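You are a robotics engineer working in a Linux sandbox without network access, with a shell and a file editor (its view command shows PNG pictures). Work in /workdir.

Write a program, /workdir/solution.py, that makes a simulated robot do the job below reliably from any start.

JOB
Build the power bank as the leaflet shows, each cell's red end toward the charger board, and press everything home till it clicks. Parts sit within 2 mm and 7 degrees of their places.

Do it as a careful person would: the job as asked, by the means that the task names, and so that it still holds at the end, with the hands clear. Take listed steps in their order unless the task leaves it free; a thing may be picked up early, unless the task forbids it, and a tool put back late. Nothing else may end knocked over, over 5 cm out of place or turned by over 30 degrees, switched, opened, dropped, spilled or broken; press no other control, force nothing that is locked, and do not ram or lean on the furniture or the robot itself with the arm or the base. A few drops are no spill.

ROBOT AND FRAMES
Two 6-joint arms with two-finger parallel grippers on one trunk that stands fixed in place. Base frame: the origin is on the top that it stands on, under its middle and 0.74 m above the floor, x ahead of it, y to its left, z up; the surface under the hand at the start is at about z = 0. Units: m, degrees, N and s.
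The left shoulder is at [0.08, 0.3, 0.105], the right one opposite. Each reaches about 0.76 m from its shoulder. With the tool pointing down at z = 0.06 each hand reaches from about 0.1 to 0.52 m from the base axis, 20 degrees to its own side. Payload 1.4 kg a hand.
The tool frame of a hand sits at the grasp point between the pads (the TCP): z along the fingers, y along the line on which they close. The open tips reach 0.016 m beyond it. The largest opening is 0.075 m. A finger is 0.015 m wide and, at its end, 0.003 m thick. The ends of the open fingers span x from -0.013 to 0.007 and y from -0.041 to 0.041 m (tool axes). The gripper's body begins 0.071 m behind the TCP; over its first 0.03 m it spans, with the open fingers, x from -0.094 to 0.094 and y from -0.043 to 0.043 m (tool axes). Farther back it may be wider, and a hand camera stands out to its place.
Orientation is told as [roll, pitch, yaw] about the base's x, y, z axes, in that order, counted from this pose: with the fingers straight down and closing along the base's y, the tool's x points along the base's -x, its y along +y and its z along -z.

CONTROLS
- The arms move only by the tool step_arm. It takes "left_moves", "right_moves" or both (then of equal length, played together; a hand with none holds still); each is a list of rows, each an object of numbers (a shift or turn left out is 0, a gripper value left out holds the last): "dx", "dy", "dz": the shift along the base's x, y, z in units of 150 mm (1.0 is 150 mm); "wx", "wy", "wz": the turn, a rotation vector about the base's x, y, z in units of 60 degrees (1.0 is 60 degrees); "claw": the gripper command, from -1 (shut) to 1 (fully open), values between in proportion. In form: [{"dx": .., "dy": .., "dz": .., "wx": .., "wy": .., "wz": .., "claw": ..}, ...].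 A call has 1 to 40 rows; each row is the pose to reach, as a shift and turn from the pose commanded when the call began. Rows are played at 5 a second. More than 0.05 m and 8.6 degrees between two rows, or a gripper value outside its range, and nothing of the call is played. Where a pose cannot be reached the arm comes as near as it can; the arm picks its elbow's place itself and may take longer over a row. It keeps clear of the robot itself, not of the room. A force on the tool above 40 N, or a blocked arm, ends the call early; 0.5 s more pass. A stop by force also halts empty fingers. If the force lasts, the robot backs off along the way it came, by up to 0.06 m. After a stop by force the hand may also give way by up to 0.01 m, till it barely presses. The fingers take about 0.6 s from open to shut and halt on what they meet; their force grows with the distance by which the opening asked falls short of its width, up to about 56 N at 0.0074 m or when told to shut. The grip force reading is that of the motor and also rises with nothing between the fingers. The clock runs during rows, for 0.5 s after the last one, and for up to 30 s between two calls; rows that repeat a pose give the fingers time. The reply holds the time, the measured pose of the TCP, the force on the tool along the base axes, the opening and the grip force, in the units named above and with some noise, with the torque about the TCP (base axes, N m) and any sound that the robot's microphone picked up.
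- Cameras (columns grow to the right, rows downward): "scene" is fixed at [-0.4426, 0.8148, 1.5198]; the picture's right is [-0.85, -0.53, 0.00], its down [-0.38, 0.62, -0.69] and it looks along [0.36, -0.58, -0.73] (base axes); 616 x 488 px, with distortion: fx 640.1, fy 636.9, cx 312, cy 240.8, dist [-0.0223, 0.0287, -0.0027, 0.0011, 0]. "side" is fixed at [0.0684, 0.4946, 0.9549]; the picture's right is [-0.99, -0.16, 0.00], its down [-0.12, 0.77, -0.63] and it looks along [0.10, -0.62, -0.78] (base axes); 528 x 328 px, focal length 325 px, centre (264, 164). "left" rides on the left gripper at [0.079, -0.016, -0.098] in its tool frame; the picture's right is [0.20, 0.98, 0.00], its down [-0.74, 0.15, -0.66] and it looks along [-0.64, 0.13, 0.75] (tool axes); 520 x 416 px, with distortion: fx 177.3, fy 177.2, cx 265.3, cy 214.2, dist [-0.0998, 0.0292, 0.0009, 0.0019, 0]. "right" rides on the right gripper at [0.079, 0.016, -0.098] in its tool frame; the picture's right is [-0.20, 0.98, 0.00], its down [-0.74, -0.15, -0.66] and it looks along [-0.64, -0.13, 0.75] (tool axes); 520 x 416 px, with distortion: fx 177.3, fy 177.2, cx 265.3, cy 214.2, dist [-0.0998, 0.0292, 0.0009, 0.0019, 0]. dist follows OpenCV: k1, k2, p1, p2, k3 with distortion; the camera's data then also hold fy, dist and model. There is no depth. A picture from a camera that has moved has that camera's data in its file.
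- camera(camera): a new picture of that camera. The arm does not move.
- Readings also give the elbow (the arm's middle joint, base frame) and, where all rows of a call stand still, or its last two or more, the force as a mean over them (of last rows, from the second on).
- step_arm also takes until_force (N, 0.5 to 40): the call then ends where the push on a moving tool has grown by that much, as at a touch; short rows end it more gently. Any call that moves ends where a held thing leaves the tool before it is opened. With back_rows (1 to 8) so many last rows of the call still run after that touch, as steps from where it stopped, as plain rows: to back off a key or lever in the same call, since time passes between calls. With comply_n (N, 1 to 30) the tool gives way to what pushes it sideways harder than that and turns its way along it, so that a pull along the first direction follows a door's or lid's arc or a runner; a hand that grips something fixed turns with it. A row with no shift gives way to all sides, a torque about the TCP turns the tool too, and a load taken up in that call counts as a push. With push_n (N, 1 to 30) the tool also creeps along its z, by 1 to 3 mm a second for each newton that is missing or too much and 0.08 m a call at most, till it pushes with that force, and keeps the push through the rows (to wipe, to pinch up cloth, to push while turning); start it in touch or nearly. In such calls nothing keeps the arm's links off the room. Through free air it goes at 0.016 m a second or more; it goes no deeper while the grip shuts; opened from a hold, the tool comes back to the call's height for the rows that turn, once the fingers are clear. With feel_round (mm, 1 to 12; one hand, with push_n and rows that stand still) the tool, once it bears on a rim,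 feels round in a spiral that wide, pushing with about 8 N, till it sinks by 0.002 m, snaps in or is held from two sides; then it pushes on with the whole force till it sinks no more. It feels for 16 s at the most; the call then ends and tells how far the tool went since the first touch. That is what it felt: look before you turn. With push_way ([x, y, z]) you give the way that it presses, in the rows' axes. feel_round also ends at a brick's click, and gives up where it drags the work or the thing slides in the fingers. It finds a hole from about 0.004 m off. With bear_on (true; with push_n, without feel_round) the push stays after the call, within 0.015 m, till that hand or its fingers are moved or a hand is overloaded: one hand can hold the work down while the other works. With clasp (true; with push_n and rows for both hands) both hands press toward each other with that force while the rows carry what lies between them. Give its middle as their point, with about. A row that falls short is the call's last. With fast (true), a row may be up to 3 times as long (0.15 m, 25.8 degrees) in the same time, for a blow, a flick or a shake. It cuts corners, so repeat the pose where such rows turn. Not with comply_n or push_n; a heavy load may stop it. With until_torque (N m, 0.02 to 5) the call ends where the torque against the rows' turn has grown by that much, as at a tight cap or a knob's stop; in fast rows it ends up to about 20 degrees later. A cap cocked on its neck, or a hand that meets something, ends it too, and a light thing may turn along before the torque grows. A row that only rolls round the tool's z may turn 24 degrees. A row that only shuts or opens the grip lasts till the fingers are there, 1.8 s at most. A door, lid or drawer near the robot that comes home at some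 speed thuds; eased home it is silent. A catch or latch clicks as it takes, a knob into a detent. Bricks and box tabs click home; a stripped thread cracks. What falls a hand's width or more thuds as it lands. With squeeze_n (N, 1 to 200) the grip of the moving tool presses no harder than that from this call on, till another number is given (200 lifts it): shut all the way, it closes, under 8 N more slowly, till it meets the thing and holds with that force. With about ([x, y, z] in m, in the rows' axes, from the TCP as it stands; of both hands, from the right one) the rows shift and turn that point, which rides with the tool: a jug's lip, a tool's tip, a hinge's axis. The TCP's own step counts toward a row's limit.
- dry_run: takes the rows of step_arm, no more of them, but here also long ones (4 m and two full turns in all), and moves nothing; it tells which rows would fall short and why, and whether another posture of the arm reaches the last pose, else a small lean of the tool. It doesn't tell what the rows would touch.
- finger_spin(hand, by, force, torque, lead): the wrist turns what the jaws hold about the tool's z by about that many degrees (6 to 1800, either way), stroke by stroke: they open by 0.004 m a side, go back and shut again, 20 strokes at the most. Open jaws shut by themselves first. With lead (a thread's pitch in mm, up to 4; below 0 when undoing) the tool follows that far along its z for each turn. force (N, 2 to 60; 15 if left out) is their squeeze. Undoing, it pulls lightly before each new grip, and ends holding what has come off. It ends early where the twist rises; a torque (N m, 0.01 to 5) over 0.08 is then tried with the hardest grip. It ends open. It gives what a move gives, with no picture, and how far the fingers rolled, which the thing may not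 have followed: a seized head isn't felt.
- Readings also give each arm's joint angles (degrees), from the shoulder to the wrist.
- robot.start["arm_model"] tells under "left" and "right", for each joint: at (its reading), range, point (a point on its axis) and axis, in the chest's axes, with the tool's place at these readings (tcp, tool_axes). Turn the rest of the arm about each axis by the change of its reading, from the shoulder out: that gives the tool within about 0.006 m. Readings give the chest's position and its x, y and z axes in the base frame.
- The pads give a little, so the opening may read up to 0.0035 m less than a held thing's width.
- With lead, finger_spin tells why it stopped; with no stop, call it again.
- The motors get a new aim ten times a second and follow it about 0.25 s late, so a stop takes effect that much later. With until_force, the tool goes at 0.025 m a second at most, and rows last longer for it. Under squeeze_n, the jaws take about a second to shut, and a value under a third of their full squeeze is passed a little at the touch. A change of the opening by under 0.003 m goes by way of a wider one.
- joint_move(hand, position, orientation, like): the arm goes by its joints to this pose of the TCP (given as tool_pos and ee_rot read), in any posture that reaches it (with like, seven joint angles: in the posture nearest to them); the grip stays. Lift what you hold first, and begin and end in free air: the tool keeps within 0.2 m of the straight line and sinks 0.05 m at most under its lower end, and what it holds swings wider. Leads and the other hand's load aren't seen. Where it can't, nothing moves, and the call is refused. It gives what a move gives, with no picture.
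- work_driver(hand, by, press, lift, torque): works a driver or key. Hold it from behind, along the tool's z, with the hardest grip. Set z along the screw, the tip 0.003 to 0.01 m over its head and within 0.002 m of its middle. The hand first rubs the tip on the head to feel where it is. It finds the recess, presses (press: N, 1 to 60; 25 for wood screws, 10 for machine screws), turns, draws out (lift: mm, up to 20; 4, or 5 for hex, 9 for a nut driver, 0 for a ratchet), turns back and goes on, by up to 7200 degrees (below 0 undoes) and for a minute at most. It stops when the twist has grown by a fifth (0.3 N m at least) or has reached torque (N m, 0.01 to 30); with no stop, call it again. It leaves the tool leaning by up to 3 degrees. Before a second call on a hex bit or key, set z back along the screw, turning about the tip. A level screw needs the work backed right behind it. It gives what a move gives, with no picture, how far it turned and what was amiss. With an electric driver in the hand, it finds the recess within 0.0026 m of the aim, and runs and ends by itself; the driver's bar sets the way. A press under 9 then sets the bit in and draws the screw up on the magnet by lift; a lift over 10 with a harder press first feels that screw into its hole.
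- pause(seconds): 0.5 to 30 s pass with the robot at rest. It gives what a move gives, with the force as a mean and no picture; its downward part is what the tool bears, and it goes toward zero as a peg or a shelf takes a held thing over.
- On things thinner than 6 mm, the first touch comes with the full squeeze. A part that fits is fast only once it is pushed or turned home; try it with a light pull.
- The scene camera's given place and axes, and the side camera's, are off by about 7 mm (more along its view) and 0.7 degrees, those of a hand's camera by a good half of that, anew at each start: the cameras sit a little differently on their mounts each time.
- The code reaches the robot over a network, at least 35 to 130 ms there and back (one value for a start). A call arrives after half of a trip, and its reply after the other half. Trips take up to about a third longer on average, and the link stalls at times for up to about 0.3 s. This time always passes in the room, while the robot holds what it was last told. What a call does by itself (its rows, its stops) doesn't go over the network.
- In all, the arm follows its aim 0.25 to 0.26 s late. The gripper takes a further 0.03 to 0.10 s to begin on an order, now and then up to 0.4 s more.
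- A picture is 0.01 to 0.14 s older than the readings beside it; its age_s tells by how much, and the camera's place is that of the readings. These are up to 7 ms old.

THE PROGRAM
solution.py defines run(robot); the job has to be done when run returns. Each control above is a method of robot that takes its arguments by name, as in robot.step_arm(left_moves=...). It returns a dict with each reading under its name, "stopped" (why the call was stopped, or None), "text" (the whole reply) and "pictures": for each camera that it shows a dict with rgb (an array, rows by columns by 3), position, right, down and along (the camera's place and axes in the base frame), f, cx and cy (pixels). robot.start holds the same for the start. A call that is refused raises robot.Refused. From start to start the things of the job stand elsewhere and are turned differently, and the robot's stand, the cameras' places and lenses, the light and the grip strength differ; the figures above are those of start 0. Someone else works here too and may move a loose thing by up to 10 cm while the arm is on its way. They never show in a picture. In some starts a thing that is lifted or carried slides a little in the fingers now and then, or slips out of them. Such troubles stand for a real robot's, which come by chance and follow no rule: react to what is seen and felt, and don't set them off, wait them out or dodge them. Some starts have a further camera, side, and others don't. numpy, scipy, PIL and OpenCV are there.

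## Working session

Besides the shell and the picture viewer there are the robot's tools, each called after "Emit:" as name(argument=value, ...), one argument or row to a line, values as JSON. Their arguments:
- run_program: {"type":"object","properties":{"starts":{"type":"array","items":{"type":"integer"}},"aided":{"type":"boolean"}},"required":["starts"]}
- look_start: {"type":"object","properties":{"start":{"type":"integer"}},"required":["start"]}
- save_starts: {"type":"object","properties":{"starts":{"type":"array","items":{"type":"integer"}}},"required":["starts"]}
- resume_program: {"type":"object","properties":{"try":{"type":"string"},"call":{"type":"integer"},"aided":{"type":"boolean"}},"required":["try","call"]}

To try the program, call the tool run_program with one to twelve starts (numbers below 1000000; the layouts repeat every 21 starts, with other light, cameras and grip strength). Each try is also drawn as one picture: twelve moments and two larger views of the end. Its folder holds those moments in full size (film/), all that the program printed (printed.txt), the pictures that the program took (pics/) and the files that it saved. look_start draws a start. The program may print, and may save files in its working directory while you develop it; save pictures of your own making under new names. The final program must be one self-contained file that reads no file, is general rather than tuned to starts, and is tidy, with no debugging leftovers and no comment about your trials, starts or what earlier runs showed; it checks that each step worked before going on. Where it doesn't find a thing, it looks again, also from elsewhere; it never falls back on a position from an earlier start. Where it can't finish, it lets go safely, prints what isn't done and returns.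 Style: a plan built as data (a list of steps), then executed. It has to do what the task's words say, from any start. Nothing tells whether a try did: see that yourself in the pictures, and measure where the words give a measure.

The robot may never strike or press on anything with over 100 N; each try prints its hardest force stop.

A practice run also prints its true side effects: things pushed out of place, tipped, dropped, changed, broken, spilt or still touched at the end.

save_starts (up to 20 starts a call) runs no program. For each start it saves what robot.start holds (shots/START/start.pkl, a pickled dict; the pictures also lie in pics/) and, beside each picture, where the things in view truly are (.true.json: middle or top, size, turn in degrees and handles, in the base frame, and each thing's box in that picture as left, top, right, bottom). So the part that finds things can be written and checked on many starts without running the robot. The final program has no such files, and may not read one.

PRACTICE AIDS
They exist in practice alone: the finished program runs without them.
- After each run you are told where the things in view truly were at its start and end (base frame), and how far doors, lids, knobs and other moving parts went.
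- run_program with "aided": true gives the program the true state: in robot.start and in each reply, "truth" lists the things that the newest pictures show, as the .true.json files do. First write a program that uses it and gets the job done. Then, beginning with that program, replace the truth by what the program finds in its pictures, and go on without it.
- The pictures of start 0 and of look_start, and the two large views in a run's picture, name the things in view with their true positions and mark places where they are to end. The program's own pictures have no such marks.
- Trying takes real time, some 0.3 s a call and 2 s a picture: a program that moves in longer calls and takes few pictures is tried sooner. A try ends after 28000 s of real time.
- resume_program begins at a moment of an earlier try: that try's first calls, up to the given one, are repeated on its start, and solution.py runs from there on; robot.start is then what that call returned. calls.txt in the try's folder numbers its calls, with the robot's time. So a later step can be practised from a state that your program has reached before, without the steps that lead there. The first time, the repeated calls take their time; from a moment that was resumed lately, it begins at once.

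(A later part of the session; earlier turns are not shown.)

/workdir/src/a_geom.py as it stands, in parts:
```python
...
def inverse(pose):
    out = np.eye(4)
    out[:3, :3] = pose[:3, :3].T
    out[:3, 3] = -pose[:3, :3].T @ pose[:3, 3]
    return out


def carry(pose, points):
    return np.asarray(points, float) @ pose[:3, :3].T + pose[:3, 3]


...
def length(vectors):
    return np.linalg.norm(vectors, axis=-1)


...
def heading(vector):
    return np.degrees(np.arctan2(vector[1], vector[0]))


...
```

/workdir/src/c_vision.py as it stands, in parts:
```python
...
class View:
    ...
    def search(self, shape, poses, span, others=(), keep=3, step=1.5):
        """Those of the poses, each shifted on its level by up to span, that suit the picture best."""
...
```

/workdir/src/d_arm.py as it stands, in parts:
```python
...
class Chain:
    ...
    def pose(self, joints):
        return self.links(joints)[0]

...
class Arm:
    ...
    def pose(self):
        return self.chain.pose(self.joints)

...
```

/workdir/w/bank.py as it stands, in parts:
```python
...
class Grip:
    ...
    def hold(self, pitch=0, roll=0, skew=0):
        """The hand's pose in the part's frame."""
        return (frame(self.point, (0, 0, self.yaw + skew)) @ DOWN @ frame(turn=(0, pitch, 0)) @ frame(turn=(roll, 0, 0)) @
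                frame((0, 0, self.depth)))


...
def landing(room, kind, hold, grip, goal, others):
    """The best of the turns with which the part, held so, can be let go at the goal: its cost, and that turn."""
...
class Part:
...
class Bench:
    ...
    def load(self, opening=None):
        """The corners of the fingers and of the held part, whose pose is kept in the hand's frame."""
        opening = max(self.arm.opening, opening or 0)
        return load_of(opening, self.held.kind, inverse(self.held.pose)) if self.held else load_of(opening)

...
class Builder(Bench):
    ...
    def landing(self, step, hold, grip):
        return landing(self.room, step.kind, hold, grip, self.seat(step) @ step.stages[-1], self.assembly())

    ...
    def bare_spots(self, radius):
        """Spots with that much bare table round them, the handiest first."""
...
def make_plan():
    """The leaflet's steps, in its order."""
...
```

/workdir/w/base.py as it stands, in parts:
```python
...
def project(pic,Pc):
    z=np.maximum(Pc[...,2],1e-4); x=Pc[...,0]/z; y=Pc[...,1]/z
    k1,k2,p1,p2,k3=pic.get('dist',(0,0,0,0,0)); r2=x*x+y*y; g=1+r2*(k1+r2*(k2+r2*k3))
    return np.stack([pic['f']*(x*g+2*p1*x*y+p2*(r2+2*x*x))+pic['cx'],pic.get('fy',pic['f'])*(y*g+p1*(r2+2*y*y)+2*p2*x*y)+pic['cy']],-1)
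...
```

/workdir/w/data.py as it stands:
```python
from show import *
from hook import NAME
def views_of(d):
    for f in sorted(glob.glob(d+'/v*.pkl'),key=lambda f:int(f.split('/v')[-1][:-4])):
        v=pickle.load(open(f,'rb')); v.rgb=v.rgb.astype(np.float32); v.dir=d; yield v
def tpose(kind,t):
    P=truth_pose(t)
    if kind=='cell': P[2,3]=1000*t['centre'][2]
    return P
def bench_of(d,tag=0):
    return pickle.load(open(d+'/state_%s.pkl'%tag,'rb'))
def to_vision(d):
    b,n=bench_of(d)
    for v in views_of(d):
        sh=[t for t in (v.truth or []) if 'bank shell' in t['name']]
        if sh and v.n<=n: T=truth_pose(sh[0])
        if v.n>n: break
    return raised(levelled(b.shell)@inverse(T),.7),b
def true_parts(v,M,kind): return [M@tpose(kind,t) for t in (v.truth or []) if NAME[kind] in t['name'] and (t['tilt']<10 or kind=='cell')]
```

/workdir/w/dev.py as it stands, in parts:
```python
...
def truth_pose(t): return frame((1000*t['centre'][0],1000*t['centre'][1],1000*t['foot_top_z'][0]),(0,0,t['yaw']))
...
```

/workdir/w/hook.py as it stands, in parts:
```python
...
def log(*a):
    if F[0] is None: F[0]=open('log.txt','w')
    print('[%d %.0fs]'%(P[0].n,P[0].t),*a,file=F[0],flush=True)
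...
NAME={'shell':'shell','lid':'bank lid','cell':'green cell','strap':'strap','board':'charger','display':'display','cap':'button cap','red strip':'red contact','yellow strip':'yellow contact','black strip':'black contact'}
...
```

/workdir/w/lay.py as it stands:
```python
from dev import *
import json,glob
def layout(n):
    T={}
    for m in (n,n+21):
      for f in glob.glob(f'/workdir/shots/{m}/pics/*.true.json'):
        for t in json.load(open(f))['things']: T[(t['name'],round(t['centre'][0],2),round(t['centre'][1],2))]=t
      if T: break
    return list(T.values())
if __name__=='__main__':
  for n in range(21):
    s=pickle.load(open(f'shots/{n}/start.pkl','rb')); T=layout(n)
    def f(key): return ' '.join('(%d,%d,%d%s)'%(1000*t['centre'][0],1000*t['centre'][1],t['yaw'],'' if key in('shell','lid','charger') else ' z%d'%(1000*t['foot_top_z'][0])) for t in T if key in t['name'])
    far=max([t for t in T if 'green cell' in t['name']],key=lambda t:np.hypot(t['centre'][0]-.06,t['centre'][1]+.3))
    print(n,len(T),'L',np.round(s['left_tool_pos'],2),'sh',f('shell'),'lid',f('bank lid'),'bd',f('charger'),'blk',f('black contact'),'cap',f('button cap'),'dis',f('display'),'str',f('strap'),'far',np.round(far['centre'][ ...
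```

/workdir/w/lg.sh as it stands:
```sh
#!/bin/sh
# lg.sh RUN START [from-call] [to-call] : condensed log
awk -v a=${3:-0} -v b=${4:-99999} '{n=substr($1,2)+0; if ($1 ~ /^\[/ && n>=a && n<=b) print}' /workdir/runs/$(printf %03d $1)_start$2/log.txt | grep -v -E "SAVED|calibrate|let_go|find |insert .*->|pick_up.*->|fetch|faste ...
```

View /workdir/w/a.png

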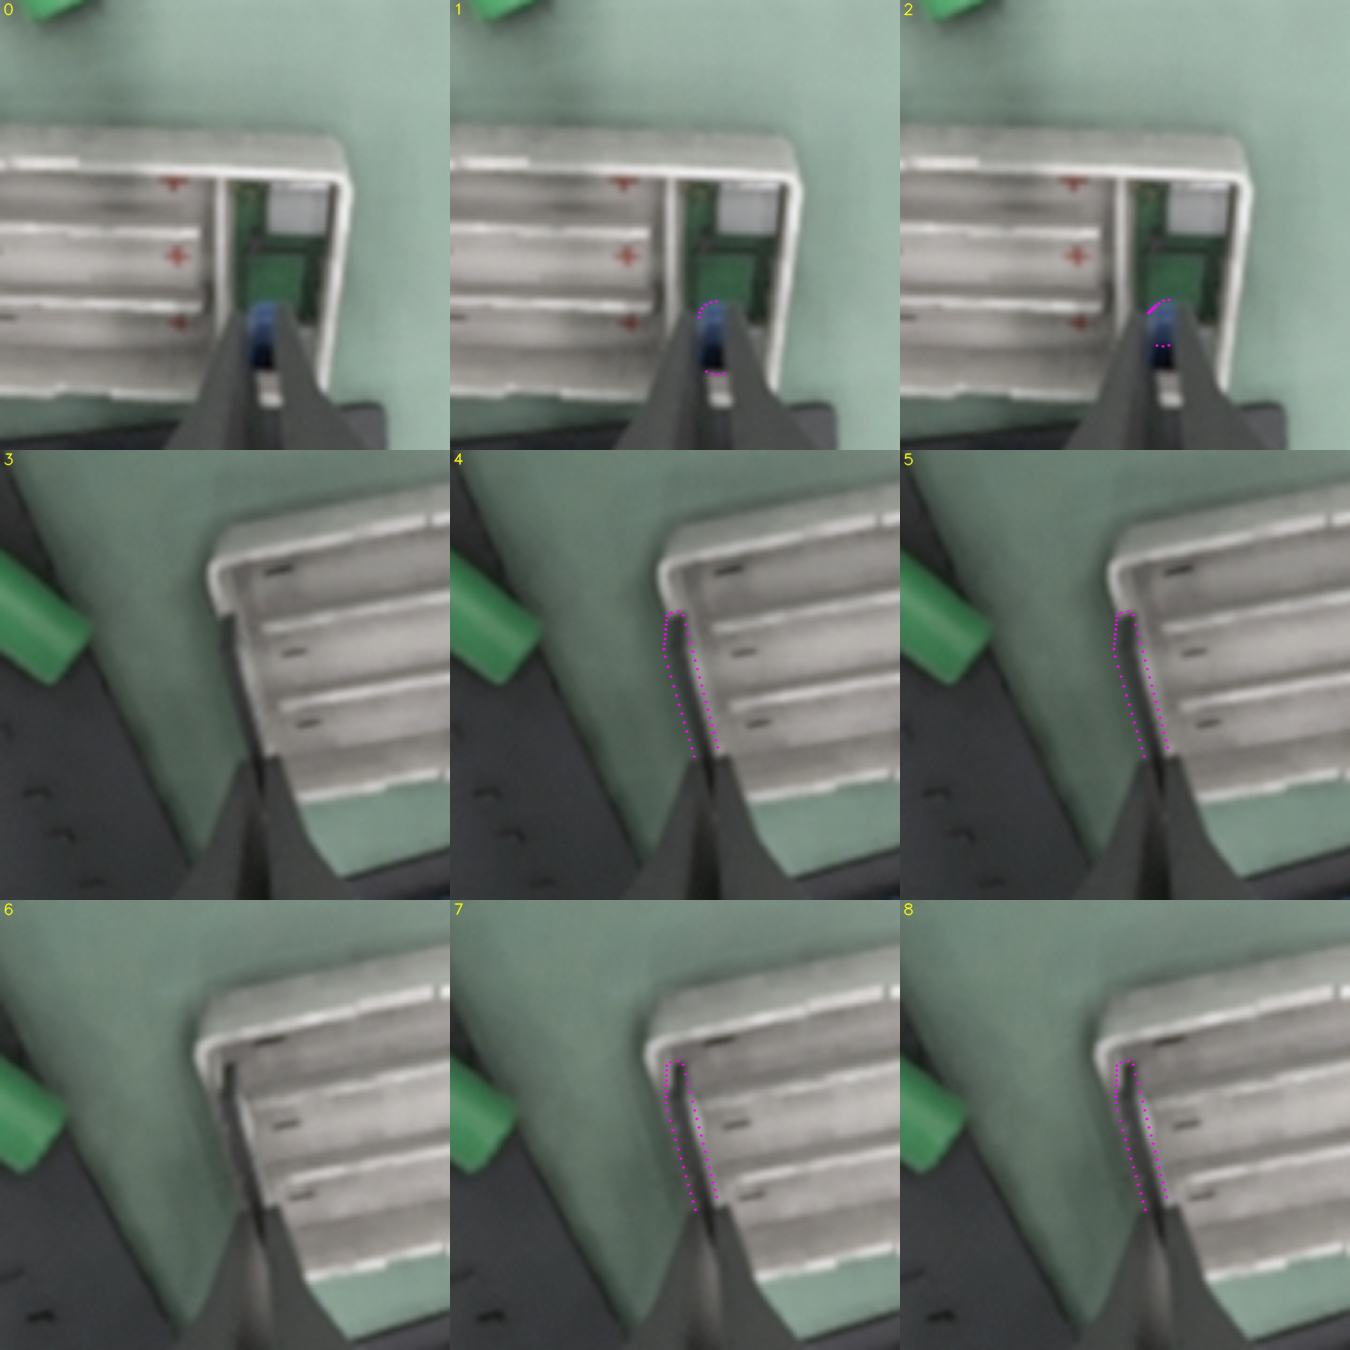

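```bash
cd /workdir && cat > w/held.py <<'E'
from data import *
import re,collections
def pose_of(txt):
    return np.array(list(map(float,re.match(r'P\(([-\d.]+),([-\d.]+),([-\d.]+) h([-\d.]+) t([-\d.]+)\)',txt).groups())))
def episodes(d):
    """(kind, pick text, [view numbers])"""
    out=[]
    for l in open(d+'/log.txt'):
        if m:=re.search(r'pick_up ([a-z ]+)@.* (Pick\(.*\)) +-> ',l): out.append([m.group(1),m.group(2),[]])
        if (m:=re.search(r'sight_held v(\d+)',l)) and out: out[-1][2].append(int(m.group(1)))
    return out
def true_in_hand(v,kind):
    fs=[f for k,f in v.fits if k=='shell' and f.support>.7]
    sh=[t for t in v.truth or [] if 'bank shell' in t['name']]
    if not fs or not sh: return None
    M=inverse(v.hand)@max(fs,key=merit).pose@inverse(truth_pose(sh[0]))
    c=[(carry(M,1000*np.array(t['centre'])),t) for t in v.truth if NAME[kind] in t['name']]
    if not c: return None
    p,t=min(c,key=lambda x:length(x[0])); return p,t,M
if __name__=='__main__':
  R=collections.defaultdict(list)
  for d in sorted(sum([glob.glob('/workdir/runs/%s_start*'%r) for r in sys.argv[1].split(',')],[])):
    for kind,pick,ns in episodes(d):
        rows=[]
        for n in ns[:4]:
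            v=pickle.load(open(f'{d}/v{n}.pkl','rb')); r=true_in_hand(v,kind)
            fs=[f for k,f in v.fits if k==kind]
            if r is None or not fs: continue
            rows.append(np.r_[r[0],carry(inverse(v.hand)@fs[0].pose,SHAPES[kind].middle),fs[0].support,max(f.support for f in fs),r[1]['tilt']])
        if rows: R[kind].append((d[-11:],pick,np.array(rows)))
  for kind in R:
    if len(sys.argv)>2 and kind not in sys.argv[2]: continue
    print(kind)
    for d,pick,rows in R[kind][:30]: print('  ',d,pick[5:32],'true',rows[:2,:3].mean(0).round(1),'first-true',(rows[0,3:6]-rows[:2,:3].mean(0)).round(1),'sup',rows[0,6:8].round(2),'tilt',rows[:,8])
E
cd w && python held.py 034,035 'cap,display,board,red strip,yellow strip,black strip' | sed -E 's/ +/ /g'
```

```text
board
 034_start10 P(-3.0,0.0,5.7 h-0.0 t0.0) true [ 4.1 -0.1 0.9] first-true [-0.7 0.1 0.5] sup [0.59 0.59] tilt [1. 0. 0. 1.]
 034_start15 P(-3.0,0.0,5.7 h-0.0 t0.0) true [ 1.6 -0.2 1.8] first-true [ 0.3 0.2 -0.5] sup [0.68 0.68] tilt [1. 0. 1. 0.]
 /034_start3 P(-3.0,0.0,5.7 h-0.0 t0.0) true [ 3.1 -0.2 2.3] first-true [-0.6 0.4 -0.5] sup [0.57 0.57] tilt [0. 1. 1. 1.]
 /034_start5 P(-3.0,0.0,5.7 h-0.0 t0.0) true [5.2 1.3 0.3] first-true [-1.9 -1.2 0.9] sup [0.58 0.58] tilt [1. 0.]
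 035_start10 P(-3.0,0.0,5.7 h-0.0 t0.0) true [ 3.3 -0.5 1.9] first-true [-0.6 0.6 -0.4] sup [0.66 0.68] tilt [1. 0. 0.]
 035_start13 P(-3.0,0.0,5.7 h-0.0 t0.0) true [ 4.3 -0.4 2. ] first-true [-1. 0.3 -0.4] sup [0.57 0.58] tilt [0. 0. 0. 1.]
 035_start14 P(-3.0,0.0,5.7 h-0.0 t0.0) true [ 2.5 -0.4 0.6] first-true [-0.7 0.4 -0.5] sup [0.71 0.71] tilt [0. 1. 1. 1.]
 035_start15 P(-3.0,0.0,5.7 h-0.0 t0.0) true [2.1 0. 2.2] first-true [-0.1 0. -0.7] sup [0.73 0.73] tilt [0. 1. 1. 1.]
 035_start17 P(-3.0,0.0,5.7 h-0.0 t0.0) true [3.3 0. 1.1] first-true [-0.4 0.2 -0. ] sup [0.65 0.66] tilt [0. 0. 0. 0.]
 /035_start2 P(-3.0,0.0,5.7 h-0.0 t0.0) true [ 3.6 0.7 -0.1] first-true [-0.9 -0.7 0.8] sup [0.73 0.75] tilt [1. 1. 1.]
 035_start20 P(-3.0,0.0,5.7 h-0.0 t0.0) true [ 3.9 -0.3 2.6] first-true [-0.6 0.3 0.4] sup [0.83 0.83] tilt [1. 1. 1. 1.]
cap
 034_start10 P(0.0,0.0,8.0 h-150.0 t0.0) true [-0.5 -0. 1.2] first-true [0.4 0.3 0.5] sup [1. 1.] tilt [0. 1. 1. 1.]
 034_start13 P(0.0,0.0,8.0 h180.0 t0.0) true [-0.5 -0.3 0.7] first-true [-0. 0.5 0.5] sup [1. 1.] tilt [1. 1. 2.]
 034_start15 P(0.6,0.0,8.1 h180.0 t12.0) true [-1.7 0.2 6. ] first-true [ 2.5 0.6 -3.5] sup [1. 1.] tilt [2. 2. 2. 1.]
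 034_start17 P(0.6,0.2,8.1 h-165.0 t12.0 true [ 1.2 -0. 0.5] first-true [-0.1 0. 0.9] sup [0.94 0.94] tilt [0. 1.]
 /034_start3 P(-0.4,-0.4,8.1 h45.0 t12.0 true [ 1.1 -0.1 4.9] first-true [ 1.3 0.4 -1.4] sup [0.82 0.82] tilt [0. 1.]
 /034_start5 P(-0.4,-0.4,8.1 h45.0 t12.0 true [ 0. -0.2 -0.2] first-true [0.4 0.3 0.7] sup [1. 1.] tilt [0. 1. 1. 1.]
 035_start10 P(0.0,0.0,8.0 h-165.0 t0.0) true [ 0.5 -0.2 0.7] first-true [ 0.2 0.4 -0.1] sup [1. 1.] tilt [0. 1. 1. 1.]
 035_start13 P(0.0,0.0,8.0 h-165.0 t0.0) true [-0.8 -0.3 0.9] first-true [-0.3 0.3 0.1] sup [0.7 0.87] tilt [ 0. 28.]
 035_start14 P(0.0,-0.0,8.0 h120.0 t0.0) true [ 1.1 -0.1 2.6] first-true [-0.3 0.4 -0.4] sup [1. 1.] tilt [0. 1. 1.]
 035_start15 P(0.6,0.0,8.1 h180.0 t12.0) true [ 0.4 0.4 -1.8] first-true [-1.1 -0.5 1.1] sup [1. 1.] tilt [0. 0. 0. 1.]
 035_start17 P(0.5,0.3,8.1 h-150.0 t12.0 true [2.6 0. 1. ] first-true [-0.8 -0.1 1.5] sup [1. 1.] tilt [0. 0. 1.]
 /035_start2 P(0.5,0.6,8.1 h90.0 t15.6) true [ 0.2 -0.4 -1.1] first-true [-1. 0. 1.7] sup [1. 1.] tilt [1. 1. 1.]
 035_start20 P(0.0,-0.0,8.0 h120.0 t0.0) true [1.3 0.4 1.6] first-true [-0.6 -0.3 0.1] sup [1. 1.] tilt [0. 1. 1. 1.]
red strip
 034_start10 P(-0.0,-12.0,14.5 h90.0 t0. true [10.7 0.1 7.5] first-true [ 0.8 -0.6 -0.5] sup [0.66 0.66] tilt [2. 0. 1.]
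 034_start13 P(-0.0,-12.0,14.5 h90.0 t0. true [10.4 -0.5 5.7] first-true [ 0.5 0.3 -0.7] sup [0.57 0.57] tilt [1. 1. 1. 1.]
 034_start17 P(-0.0,-12.0,14.5 h90.0 t0. true [12.9 0.1 8.2] first-true [-0.6 -0.7 -1. ] sup [0.63 0.63] tilt [1. 2.]
 /034_start3 P(-0.0,-12.0,14.5 h90.0 t0. true [11.2 -0.3 7.3] first-true [ 0.7 0.4 -0.7] sup [0.62 0.62] tilt [1. 0. 1. 1.]
 /034_start5 P(-0.0,-12.0,14.5 h90.0 t0. true [13.2 0.1 7.4] first-true [-1.2 -0.7 0. ] sup [0.45 0.45] tilt [2. 3. 3. 3.]
 035_start10 P(-0.0,-12.0,14.5 h90.0 t0. true [12.6 -0.3 7.7] first-true [-0.2 -0.3 -0.8] sup [0.92 0.92] tilt [2. 0.]
 035_start13 P(-0.0,-12.0,14.5 h90.0 t0. true [13.4 -0. 6.7] first-true [-0.6 -1.1 -0.8] sup [0.9 0.9] tilt [2. 3. 3. 3.]
 035_start14 P(-0.0,-12.0,14.5 h90.0 t0. true [13. -0. 6.9] first-true [-0. -1. -0.4] sup [0.88 0.89] tilt [1. 5. 6. 6.]
 035_start15 P(-0.0,-12.0,14.5 h90.0 t0. true [12.5 -0.8 6.5] first-true [-0.1 -0.2 -0.2] sup [0.92 0.92] tilt [1. 1. 1. 2.]
 035_start17 P(-0.0,-12.0,14.5 h90.0 t0. true [14.2 0.7 6.1] first-true [-1.7 -1.6 -0.1] sup [0.9 0.9] tilt [1. 2. 2. 2.]
 /035_start2 P(-0.0,-12.0,14.5 h90.0 t0. true [14.1 0.3 5.7] first-true [-0.3 -1.2 0.2] sup [0.79 0.83] tilt [1. 3. 3. 3.]
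 035_start20 P(0.0,-11.9,14.5 h90.0 t12. true [10.8 0.2 8. ] first-true [ 0.3 -1.1 0.3] sup [0.96 0.96] tilt [1. 3.]
yellow strip
 034_start10 P(-0.0,-0.0,14.5 h90.0 t0.0 true [-0.4 -0.4 7.3] first-true [-0.2 -0.2 -0.8] sup [0.66 0.66] tilt [1. 2. 2.]
 034_start13 P(-0.0,-0.0,14.5 h90.0 t0.0 true [ 0.5 -0.9 5.6] first-true [-0.7 0.6 -0.9] sup [0.56 0.56] tilt [1. 0. 0.]
 034_start17 P(-0.0,-0.0,14.5 h90.0 t0.0 true [1.5 0. 6.2] first-true [-1.4 -0.7 0.4] sup [0.66 0.66] tilt [2. 0.]
 /034_start3 P(-0.0,-0.0,14.5 h90.0 t0.0 true [ 1.9 -0.4 7.2] first-true [-0.5 0.4 -0.1] sup [0.67 0.67] tilt [1. 0. 0.]
 035_start10 P(-0.0,-0.0,14.5 h90.0 t0.0 true [ 1.2 -0. 5.4] first-true [-0.3 -0.8 0.2] sup [0.92 0.92] tilt [1. 1.]
 035_start13 P(-0.0,-0.0,14.5 h90.0 t0.0 true [ 0.3 -0.1 7.2] first-true [ 0.2 -1. -0.6] sup [0.87 0.87] tilt [2. 3.]
 035_start14 P(-0.0,-0.0,14.5 h90.0 t0.0 true [ 0.2 -0.1 7.1] first-true [ 0.3 -0.9 -0.3] sup [0.9 0.9] tilt [2. 1.]
 035_start15 P(-0.0,-0.0,14.5 h90.0 t0.0 true [ 0.7 -0. 7.2] first-true [-0.3 -1. -0.2] sup [0.9 0.9] tilt [0. 1. 1.]
 035_start17 P(-0.0,-0.0,14.5 h90.0 t0.0 true [2.3 0.1 6.8] first-true [-1. -0.9 0.6] sup [0.85 0.92] tilt [2. 2.]
 /035_start2 P(-0.0,-0.0,14.5 h90.0 t0.0 true [ 1. -0.2 4.3] first-true [-0.5 -0.6 0.4] sup [0.89 0.89] tilt [1. 1.]
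 035_start20 P(0.0,0.1,14.5 h90.0 t12.0) true [0.1 0.2 4.2] first-true [-0.4 -1. 0.6] sup [0.94 0.94] tilt [1. 1.]
display
 034_start13 P(-0.0,-0.0,9.0 h90.0 t0.0) true [ 0.2 -0.6 2.9] first-true [-0.2 0.3 -0.5] sup [0.97 0.97] tilt [1. 1. 1. 1.]
 034_start15 P(-0.0,-0.0,9.0 h90.0 t0.0) true [-0.4 -0.1 3. ] first-true [ 1.1 -0.1 -1.2] sup [0.9 0.9] tilt [0. 0. 0. 1.]
 034_start17 P(-0.0,-0.0,9.0 h90.0 t0.0) true [0.8 0.3 2.5] first-true [-0.7 -0.5 -0. ] sup [0.86 0.86] tilt [0. 1.]
 /034_start3 P(-0.0,-0.0,9.0 h90.0 t0.0) true [ 1.8 -0.6 3.1] first-true [-0.9 0.4 -0.7] sup [0.86 0.86] tilt [0. 1. 1. 1.]
 /034_start5 P(-0.5,1.9,9.3 h-112.0 t24. true [ 4.2 -0. 4. ] first-true [-1. 0. -0.5] sup [0.97 0.97] tilt [0. 2. 2.]
 035_start10 P(-0.0,-0.6,9.1 h90.0 t12.0 true [ 1.4 -0.4 2.1] first-true [-0.1 0.2 -0.2] sup [0.73 0.74] tilt [1. 1. 1. 1.]
 035_start13 P(-0.0,-0.0,9.0 h90.0 t0.0) true [ 0.4 -0.3 1.7] first-true [-0.6 -0.1 0.1] sup [0.86 0.86] tilt [1. 2. 2. 2.]
 035_start14 P(0.7,-0.4,9.1 h-68.0 t15.6 true [-5.3 -0.5 0.6] first-true [3.5 0.3 0.6] sup [0.54 0.81] tilt [ 3. 14. 2. 2.]
 035_start15 P(-0.0,-0.0,9.0 h90.0 t0.0) true [-1. -0.6 2.8] first-true [ 0.6 0.4 -0.8] sup [0.94 0.94] tilt [1. 1. 1. 1.]
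 035_start17 P(-0.0,-0.0,9.0 h90.0 t0.0) true [-0.4 -0.4 2.2] first-true [0.5 0.2 0.3] sup [0.71 0.71] tilt [1. 1. 1. 1.]
 /035_start2 P(-0.5,-0.0,9.0 h90.0 t10.0 true [2.6 0.5 3. ] first-true [-2.3 -0.6 0.7] sup [0.95 0.95] tilt [4. 4.]
 035_start20 P(-0.5,3.0,9.0 h90.0 t10.0) true [-2.7 0.3 -1.3] first-true [-0.7 -0.6 0.8] sup [0.78 0.81] tilt [0. 1. 1. 1.]
black strip
 035_start10 P(-0.0,-0.0,14.5 h90.0 t0.0 true [-0.8 0.8 6.5] first-true [ 0. -1.6 -0.8] sup [0.92 0.92] tilt [1. 1.]
 035_start13 P(-0.0,-0.0,14.5 h90.0 t0.0 true [-0. 0.3 8.4] first-true [ 0.9 -1.5 -1.1] sup [0.9 0.9] tilt [1. 3. 4. 3.]
 035_start14 P(-0.0,-0.0,14.5 h90.0 t0.0 true [ 0.8 -0. 8. ] first-true [-0.1 -1. -0.8] sup [0.92 0.92] tilt [0. 1.]
 035_start15 P(-0.0,-0.1,14.5 h90.0 t12. true [0.9 0.8 5.7] first-true [-0.1 -0.6 0.1] sup [0.79 0.79] tilt [1. 1. 1. 2.]
 035_start17 P(-0.0,-0.0,14.5 h90.0 t0.0 true [-0.5 0.4 7.4] first-true [ 0.5 -1.3 -0.9] sup [0.9 0.92] tilt [2. 2. 1.]
 /035_start2 P(-0.0,-0.0,14.5 h90.0 t0.0 true [0.2 0.5 6.2] first-true [-0.1 -1.5 -0.3] sup [0.95 0.95] tilt [1. 1. 1.]
 035_start20 P(-0.0,-0.0,14.5 h90.0 t0.0 true [ 0.1 -0.1 6.1] first-true [-0.8 0.3 -0.8] sup [0.97 0.97] tilt [1. 1. 1.]
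```

```bash
cd /workdir
sh w/lg.sh 35 15 665 712; echo ......; sh w/lg.sh 35 17 262 300; grep STATE runs/035_start17/log.txt | tail -1 | cut -c1-600; python w/lay.py | cut -c1-250
```

```text
667 sight_held v667 True s1.00 v0.57) held P(0.4,0.0,4.0 h-90.2 t0.4) EST (52.2,2.2,43.2) y0 t1 TRUE (53.3,2.3,43.0) y-1 t9 foot38
669 sight_held v669 True s1.00 v0.57) held P(0.4,0.0,4.0 h-90.1 t0.2) EST (49.3,0.3,30.5) y0 t0 TRUE (48.0,-1.4,30.0) y-1 t10 foot26
671 sight_held v671 True s1.00 v0.57) held P(0.4,0.0,4.0 h-90.1 t0.0) EST (49.3,0.0,29.9) y-0 t0 TRUE (48.1,-0.4,31.0) y-1 t10 foot26
673 sight_held v673 True s1.00 v0.48) held P(0.3,-0.0,3.9 h-90.0 t0.3) EST (49.2,0.5,22.5) y-0 t0 TRUE (48.1,-0.4,23.0) y-1 t10 foot18
674 grip 18.00 18.1
680 push 8 err [ 0.21 -0.49 -0.41] F [0.7 0.3 5.1]
681 push 12 err [ 0.21 -0.39 -0.81] F [-0.6 0.6 10.1]
682 push 16 err [ 0.51 -0.68 -1.11] F [ 0.2 -0.1 13.3]
683 push 20 err [ 0.51 -0.69 -1.41] F [-0.1 -0.3 16.4]
684 push 24 err [ 0.4 -0.81 -1.7] F [-0.3 -0.2 19.8]
686 press second strap (0 0 6) 10 -> True 
689 find_shell 
692 sight_loose v692 Fit(P(286.0,-248.3,20.2 h-87.2 t2.9) s1.00 v1.00) 
695 sight_loose v695 Fit(P(285.5,-250.1,18.9 h-86.9 t17.4) s1.00 v0.82) 
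695 locate Fit(P(286.2,-249.6,18.4 h-86.8 t11.9) s1.00 v0.82) EST (50.1,0.3,21.0) y-1 t12 TRUE (49.1,-0.4,22.0) y-1 t0 foot19
695 examine second strap 
698 sight_loose v698 Fit(P(285.6,-248.5,20.0 h-87.1 t1.4) s1.00 v1.00) 
701 sight_loose v701 Fit(P(287.4,-250.5,17.3 h-85.9 t4.8) s0.91 v0.89) 
701 locate Fit(P(286.0,-248.6,19.4 h-87.1 t1.8) s0.91 v0.89) EST (49.7,0.1,22.1) y-1 t2 TRUE (49.1,-0.4,22.0) y-1 t0 foot19
704 sight_loose v704 Fit(P(286.3,-248.3,19.7 h-87.0 t1.4) s1.00 v1.00) 
707 sight_loose v707 Fit(P(285.8,-246.8,20.5 h-87.0 t1.6) s0.93 v0.98) 
707 locate Fit(P(286.5,-248.4,18.5 h-87.0 t0.4) s0.93 v0.98) EST (49.5,0.6,21.1) y-1 t0 TRUE (49.1,-0.4,22.0) y-1 t0 foot19
710 sight_loose v710 Fit(P(286.2,-248.3,20.0 h-87.0 t1.8) s1.00 v1.00) 
......
263 press yellow strip (0 12 17) 3 -> True 
264 STATE yellow strip
267 sight_loose v267 None 
270 sight_loose v270 Fit(P(438.9,-151.2,8.7 h176.0 t0.5) s0.86 v1.00) 
273 sight_loose v273 Fit(P(441.1,-153.7,6.7 h175.5 t0.3) s0.98 v1.00) 
273 locate Fit(P(441.7,-153.4,5.7 h175.7 t0.1) s0.98 v1.00) EST (-143.2,193.0,13.8) y-103 t0 TRUE (-143.9,190.9,14.0) y77 t0 foot5
274 choose black strip Pick(P(-0.0,-0.0,14.5 h90.0 t0.0) y270 w3 o15 c1.2)) 
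278 close_in Fit(P(441.7,-153.4,5.7 h175.7 t0.1) s0.00 v0.00)
280 grip 4.30 15 4.6
281 grip 0 15 3.1
282 glide P(441.7,-153.5,32.2 h-94.3 t0.1) err [-0.23 0.75 -2.26] F [ 0.9 1.1 -0.8]
285 sight_held v285 True s0.92 v0.48) held P(0.1,-1.0,15.0 h90.9 t0.4) EST (84.3,2.6,49.3) y180 t0 TRUE (83.5,3.0,49.0) y1 t2 foot40
288 sight_held v288 True s0.90 v0.48) held P(0.1,-1.1,15.0 h91.1 t0.5) EST (83.9,-0.5,36.4) y179 t0 TRUE (83.0,0.0,35.0) y1 t2 foot27
290 sight_held v290 True s0.90 v0.48) held P(0.1,-1.2,15.0 h91.3 t0.5) EST (83.8,0.7,36.5) y-180 t0 TRUE (82.0,0.2,36.0) y2 t1 foot27
294 sight_held v294 True s0.97 v0.38) held P(0.1,-1.1,15.0 h91.1 t0.7) EST (84.1,0.7,21.6) y-180 t0 TRUE (82.2,-0.3,21.0) y1 t1 foot12
295 grip 7.00 6.8
[436 662s] STATE left cell of the first row shell [0.263, -0.318, 0.012] -81.0 red(-55,-1,12 y0 t0) yellow(14,-1,12 y1 t0) black(80,-1,16 y0 t45) board(-73,-1,13 y0 t0) display(-74,3,17 y0 t0) cap(-68,-13,20 y-110 t0) cell(-20,-1,13 y0 t2) cell(-21,22,13 y0 t0) cell(-21,-22,13 y0 t0)
0 16 L [0.4  0.3  0.12] sh (74,-510,-72) lid (394,-313,-89 z16) bd (262,-105,-90) blk (440,-130,0 z5) cap (545,-113,-172 z0) dis (151,-166,-163 z0) str (200,-623,-89 z10) (300,-621,-89 z10) far [ 0.5  -0.62]
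1 16 L [0.4  0.3  0.12] sh (216,-326,-2) lid (405,-315,-98 z16) bd (262,-105,-90) blk (440,-130,0 z5) cap (125,-176,156 z0) dis (323,-60,-97 z0) str (313,-614,-92 z10) (413,-618,-92 z10) far [ 0.49 -0.56]
2 16 L [0.4  0.3  0.12] sh (247,-271,-89) lid (361,-284,-91 z16) bd (166,-21,-89) blk (345,-43,1 z5) cap (82,-74,166 z0) dis (415,-142,178 z0) str (286,-564,-87 z10) far [ 0.5  -0.56]
3 16 L [0.4  0.3  0.12] sh (277,-269,-93) lid (413,-320,-83 z16) bd (287,-58,-93) blk (464,-92,-3 z5) cap  dis (171,-196,-69 z0) str (257,-611,-93 z10) (357,-616,-93 z10) far [ 0.44 -0.62]
4 16 L [0.39 0.3  0.12] sh (280,-320,-90) lid (373,-343,-91 z16) bd (236,-86,-93) blk (412,-120,-3 z5) cap (370,-459,-122 z5) dis (145,-237,-154 z0) str (271,-620,-93 z10) (371,-626,-93 z10) far [ 0.46 -0.63]
5 16 L [0.4  0.3  0.13] sh (293,-294,-91) lid (407,-325,-98 z16) bd (296,-96,-79) blk (475,-86,11 z5) cap  dis (138,-313,-127 z0) str (170,-617,-101 z10) (268,-635,-101 z10) far [ 0.48 -0.6 ]
6 16 L [0.4  0.3  0.12] sh (241,-180,-157) lid (405,-207,-92 z16) bd (262,-5,-90) blk (440,-30,0 z5) cap (168,20,-20 z0) dis (185,-275,-110 z0) str (182,-525,-99 z10) (281,-540,-99 z10) far [ 0.5  -0.47]
7 16 L [0.4  0.3  0.12] sh (248,-208,88) lid (397,-222,-91 z16) bd (296,-7,-82) blk (476,-7,8 z5) cap (417,-348,-4 z-1) dis (87,-160,-175 z0) str (313,-562,-81 z10) (412,-547,-81 z10) far [ 0.5  -0.42]
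8 16 L [0.4  0.3  0.12] sh (212,-358,-9) lid (430,-316,-90 z16) bd (211,-54,-92) blk (387,-87,-2 z5) cap (340,-271,68 z0) dis (217,-216,-99 z0) str (216,-626,-102 z10) (313,-647,-102 z10) far [ 0.51 -0.55]
9 16 L [0.4  0.3  0.12] sh (242,-303,-4) lid (413,-348,-89 z16) bd (262,-105,-90) blk (440,-130,0 z5) cap (350,-56,86 z0) dis (125,-333,-65 z0) str (309,-612,-87 z10) (408,-606,-87 z10) far [ 0.41 -0.69]
10 16 L [0.4  0.3  0.12] sh (272,-325,-98) lid (402,-313,-90 z16) bd (262,-105,-90) blk (440,-130,0 z5) cap (411,-50,-76 z0) dis (133,-277,-156 z0) str (269,-676,-67 z10) (361,-636,-67 z10) far [ 0.47 -0.64]
11 16 L [0.4  0.3  0.11] sh (239,-223,-63) lid (405,-230,-90 z16) bd (232,-3,-89) blk (411,-25,1 z5) cap  dis (493,-225,-41 z0) str (251,-522,-85 z10) (350,-513,-85 z10) far [ 0.44 -0.54]
12 16 L [0.4  0.3  0.12] sh (286,-251,-81) lid (401,-282,-86 z16) bd (276,-46,-93) blk (452,-80,-3 z5) cap (337,-88,157 z5) dis (380,-150,-166 z0) str (199,-576,-89 z10) (299,-574,-89 z10) far [ 0.44 -0.5 ]
13 16 L [0.4  0.3  0.12] sh (283,-328,-91) lid (393,-314,-80 z16) bd (210,-76,-93) blk (387,-110,-3 z5) cap (269,-64,83 z5) dis (467,-174,-168 z0) str (254,-604,-89 z10) (354,-602,-89 z10) far [ 0.48 -0.65]
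14 16 L [0.4  0.3  0.12] sh (282,-311,-86) lid (388,-321,-97 z16) bd (281,-100,-86) blk (460,-112,4 z5) cap (276,-464,-12 z5) dis (150,-347,166 z0) str (199,-667,-76 z10) (296,-642,-76 z10) far [ 0.49 -0.59]
15 16 L [0.4  0.3  0.12] sh (290,-206,-89) lid (415,-217,-112 z16) bd (251,-7,-87) blk (431,-22,3 z5) cap (473,-53,88 z0) dis (194,-151,-171 z0) str (271,-546,-110 z10) (366,-579,-110 z10) far [ 0.49 -0.52]
16 16 L [0.4  0.3  0.12] sh (240,-282,0) lid (404,-316,-90 z16) bd (242,-70,-103) blk (410,-134,-13 z5) cap (270,-373,-59 z0) dis (169,-466,-97 z0) str (246,-679,-75 z10) (342,-653,-75 z10) far [ 0.52 -0.64]
17 16 L [0.4  0.3  0.12] sh (266,-328,-82) lid (392,-332,-98 z16) bd (253,-112,-94) blk (429,-150,-4 z5) cap (428,-31,-155 z0) dis (301,-41,9 z0) str (307,-644,-92 z10) (407,-647,-92 z10) far [ 0.49 -0.59]
18 16 L [0.4  0.3  0.12] sh (281,-307,-105) lid (408,-311,-100 z16) bd (266,-71,-91) blk (444,-100,-1 z5) cap (496,-161,101 z0) dis (155,-140,-140 z0) str (264,-639,-112 z10) (357,-676,-112 z10) far [ 0.45 -0.56]
19 16 L [0.4  0.3  0.13] sh (222,-244,-88) lid (345,-267,-96 z16) bd (210,-20,-96) blk (384,-63,-6 z5) cap (126,-204,29 z0) dis (165,-368,-84 z0) str (315,-566,-90 z10) far [ 0.42 -0.62]
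20 16 L [0.4  0.3  0.12] sh (211,-249,106) lid (400,-226,-92 z16) bd (207,-7,-89) blk (385,-29,1 z5) cap (366,-342,69 z0) dis (472,-52,118 z0) str (237,-519,-92 z10) (337,-522,-92 z10) far [ 0.5 -0.5]
```

```bash
cd /workdir && grep -E "STATE|heard" runs/035_start15/log.txt | sed -E 's/STATE ([a-z ]*) shell .*\) ([a-z]+\([^)]*\))$/\1/' | cut -c1-110 | tail -22; grep STATE runs/035_start15/log.txt | tail -1; grep STATE runs/035_start20/log.txt | tail -1; sh w/lg.sh 35 15 655 667;  python w/show.py 35_15 669,673,692,698 150,60,370,230 raw
```

```text
[149 207s]    !! None ['heard: snap']
[152 209s] button cap
[192 278s]    !! None ['heard: snap']
[195 280s] display
[257 384s] red strip
[296 444s] yellow strip
[345 522s] black strip
[378 576s]    !! None ['heard: snap']
[381 578s] middle cell of the first row
[426 655s]    !! None ['heard: snap']
[429 657s] right cell of the first row
[473 736s]    !! None ['heard: snap']
[476 739s] left cell of the first row
[511 806s]    !! None ['heard: snap']
[514 808s] middle cell of the second row
[558 893s]    !! None ['heard: snap']
[561 896s] right cell of the second row
[603 971s]    !! None ['heard: snap']
[606 973s] left cell of the second row
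[647 1044s]    !! None ['heard: snap']
[650 1046s] first strap
[1048 1414s] second strap
[1048 1414s] STATE second strap shell [0.288, -0.198, 0.012] -86.0 red(-56,1,12 y0 t0) yellow(14,0,12 y0 t0) black(84,0,12 y0 t0) board(-73,1,13 y-1 t0) display(-73,4,17 y179 t0) cap(-68,-10,20 y-160 t0) cell(50,22,13 y0 t4) cell(-20,22,13 y0 t10) cell(-22,-22,13 y0 t126) cell(-21,0,13 y0 t22) cell(49,-0,13 y-1 t25) cell(49,-22,13 y0 t10) strap(49,-0,22 y-1 t0) strap(-21,0,21 y-1 t0)
[697 1090s] STATE second strap shell [0.207, -0.251, 0.012] 107.0 red(-57,-0,12 y-180 t0) yellow(14,0,12 y-179 t0) black(84,-0,12 y-180 t0) board(-74,-0,13 y0 t0) display(-73,3,17 y0 t0) cap(-68,-12,20 y-63 t0) cell(49,-22,13 y0 t2) cell(-21,22,13 y0 t134) cell(48,22,13 y1 t0) cell(48,-0,13 y0 t2) cell(-21,-22,13 y0 t0) cell(-21,0,13 y0 t6) strap(48,-0,21 y-180 t0) strap(-21,0,21 y-180 t0)
656 sight_loose v656 Fit(P(264.6,-546.9,11.1 h-109.5 t0.1) s0.88 v1.00) 
656 locate Fit(P(264.9,-547.1,10.7 h-109.5 t0.0) s0.88 v1.00) EST (345.9,-39.2,13.0) y-23 t0 TRUE (346.0,-41.2,13.0) y-24 t0 foot10
657 choose second strap Pick(P(0.3,0.0,3.0 h-90.0 t10.0) y90 w14 o26 c2.0)) 
661 close_in Fit(P(265.9,-546.3,10.6 h-109.4 t0.0) s0.92 v1.00)
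663 grip 0 15 13.1
664 glide P(265.7,-546.6,25.7 h160.6 t10.0) err [-0.22 0.75 -2.3] F [-1.9 1.2 -1.1]
667 sight_held v667 True s1.00 v0.57) held P(0.4,0.0,4.0 h-90.2 t0.4) EST (52.2,2.2,43.2) y0 t1 TRUE (53.3,2.3,43.0) y-1 t9 foot38
```

View /workdir/w/a.png

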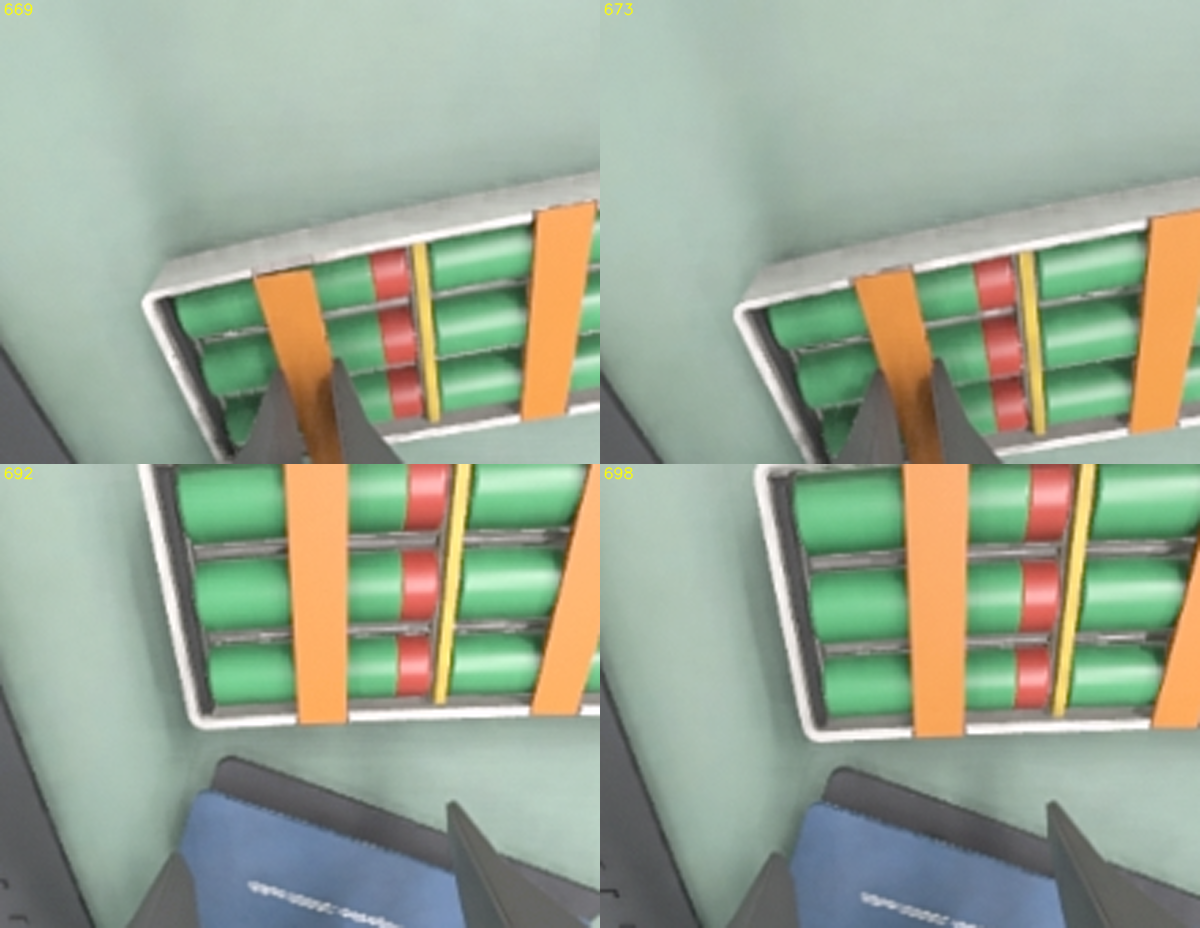

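```bash
cd /workdir/w && cat > t40.py <<'E'
from data import *
for s in (1,9):
    b,n=bench_of('/workdir/runs/035_start%d'%s,1); step=make_plan()[0]
    print(s,b.shell[:3,3],heading(b.shell[:3,0]),b.held.pose.round(1)[:3,3],b.bare.mean())
    for g in GRIPS['board']:
        print(' grip',g.yaw,[(p,round(b.landing(step,g.hold(p),g)[0],1)) for p in (-36,-24,-12,0,12,24,36)])
    sp=list(itertools.islice(b.bare_spots(23),25)); print(np.array(sp)[:,:2].tolist())
    im=np.dstack([b.bare*200]*3).astype(np.uint8); im=cv2.resize(im,None,fx=4,fy=4,interpolation=0)
    for p in b.loose+[Part('shell',b.shell)]:
        c=(carry(p.pose,SHAPES[p.kind].corners)[:,:2]-TABLE[0,0,:2])[:,::-1]/5*4; cv2.polylines(im,[cv2.convexHull(c.astype(np.int32))],True,(255,0,0) if p.worth>.2 else (0,0,255))
    cv2.imwrite('b%d.png'%s,im[::-1,::-1,::-1])
cv2.imwrite('a.png',np.hstack([cv2.imread('b1.png'),cv2.imread('b9.png')]))
E
python t40.py; cd ..; sh w/lg.sh 35 1 60 126 | tail -22
```

```text
1 [ 218.07 -322.9     0.  ] -2.075132927857092 [ 3.  -0.   6.5] 0.6652281746031746
 grip 0 [(-36, inf), (-24, inf), (-12, inf), (0, inf), (12, inf), (24, inf), (36, inf)]
 grip 180 [(-36, inf), (-24, inf), (-12, inf), (0, inf), (12, inf), (24, inf), (36, inf)]
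[[110.0, -55.0], [145.0, -535.0], [-25.0, -535.0], [295.0, -215.0], [65.0, -50.0], [60.0, -550.0], [10.0, -545.0], [305.0, -250.0], [145.0, -65.0], [110.0, -545.0], [170.0, -75.0], [170.0, -525.0], [285.0, -410.0], [35.0, -550.0], [85.0, -550.0], [190.0, -510.0], [270.0, -430.0], [190.0, -90.0], [90.0, -40.0], [-30.0, -80.0], [305.0, -395.0], [85.0, -65.0], [130.0, -40.0], [-10.0, -560.0], [320.0, -230.0]]
9 [ 233.46 -301.92    0.  ] -3.1357650067105993 [ 3.3 -0.   6.3] 0.6492559523809524
 grip 0 [(-36, inf), (-24, inf), (-12, inf), (0, inf), (12, inf), (24, inf), (36, np.float64(10.8))]
 grip 180 [(-36, inf), (-24, inf), (-12, inf), (0, inf), (12, inf), (24, inf), (36, inf)]
[[-25.0, -535.0], [145.0, -535.0], [55.0, -50.0], [110.0, -55.0], [60.0, -550.0], [110.0, -545.0], [10.0, -545.0], [145.0, -65.0], [170.0, -75.0], [170.0, -525.0], [80.0, -50.0], [85.0, -550.0], [35.0, -550.0], [310.0, -235.0], [-30.0, -80.0], [35.0, -65.0], [180.0, -500.0], [180.0, -100.0], [130.0, -40.0], [130.0, -560.0], [-10.0, -560.0], [-5.0, -520.0], [125.0, -520.0], [-5.0, -80.0], [125.0, -80.0]]
83 ?? dry 10 right hand would fall short: row 10 (row 10: the arm would meet the robot's body; short by 0.008 m and 2.0 degrees; no clear posture reaches the last pose fr
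84 ?? dry 16 right hand would fall short: row 16 (row 16: the arm would meet the robot's body; short by 0.008 m and 2.0 degrees; no clear posture reaches the last pose fr
85 ?? dry 18 right hand would fall short: row 18 (row 18: the arm would meet the robot's body; short by 0.008 m and 2.0 degrees; no clear posture reaches the last pose fr
86 ?? dry 23 right hand would fall short: row 23 (row 23: the arm would meet the robot's body; short by 0.008 m and 2.0 degrees; no clear posture reaches the last pose fr
86 fit_mount [13] [-0.72 -1.62 -1.84 -0.09 -0.06 0.08]
86 measure [13] P(59.9,-747.9,0.0 h-90.0 t0.0)P(527.8,-291.7,0.0 h1.0 t0.0)[(-450, -250), (190, 340)]
110 measure [21] P(59.9,-743.9,0.0 h-90.0 t0.0)P(527.8,-291.7,0.0 h1.0 t0.0)[(-450, -240), (190, 340)]
110 get_bearings 
113 sight_loose v113 Fit(P(264.2,-101.4,14.4 h-89.9 t0.1) s0.95 v1.00) 
116 sight_loose v116 Fit(P(263.0,-102.2,14.0 h-89.8 t0.1) s0.87 v1.00) 
116 locate Fit(P(263.7,-101.4,13.7 h-89.9 t0.0) s0.87 v1.00) EST (37.6,223.0,17.7) y-88 t0 TRUE (38.3,222.5,18.0) y-88 t0 foot13
117 choose charger board Pick(P(-3.0,0.0,5.7 h-0.0 t0.0) y180 w55 o67 c0.8)) 
122 close_in Fit(P(263.3,-101.7,13.8 h-89.8 t0.0) s0.80 v1.00)
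124 grip 0 15 54.2
125 MISHAP there is no room to lay the board down
126 recover 
126 MISHAP there is no room to lay the board down
```

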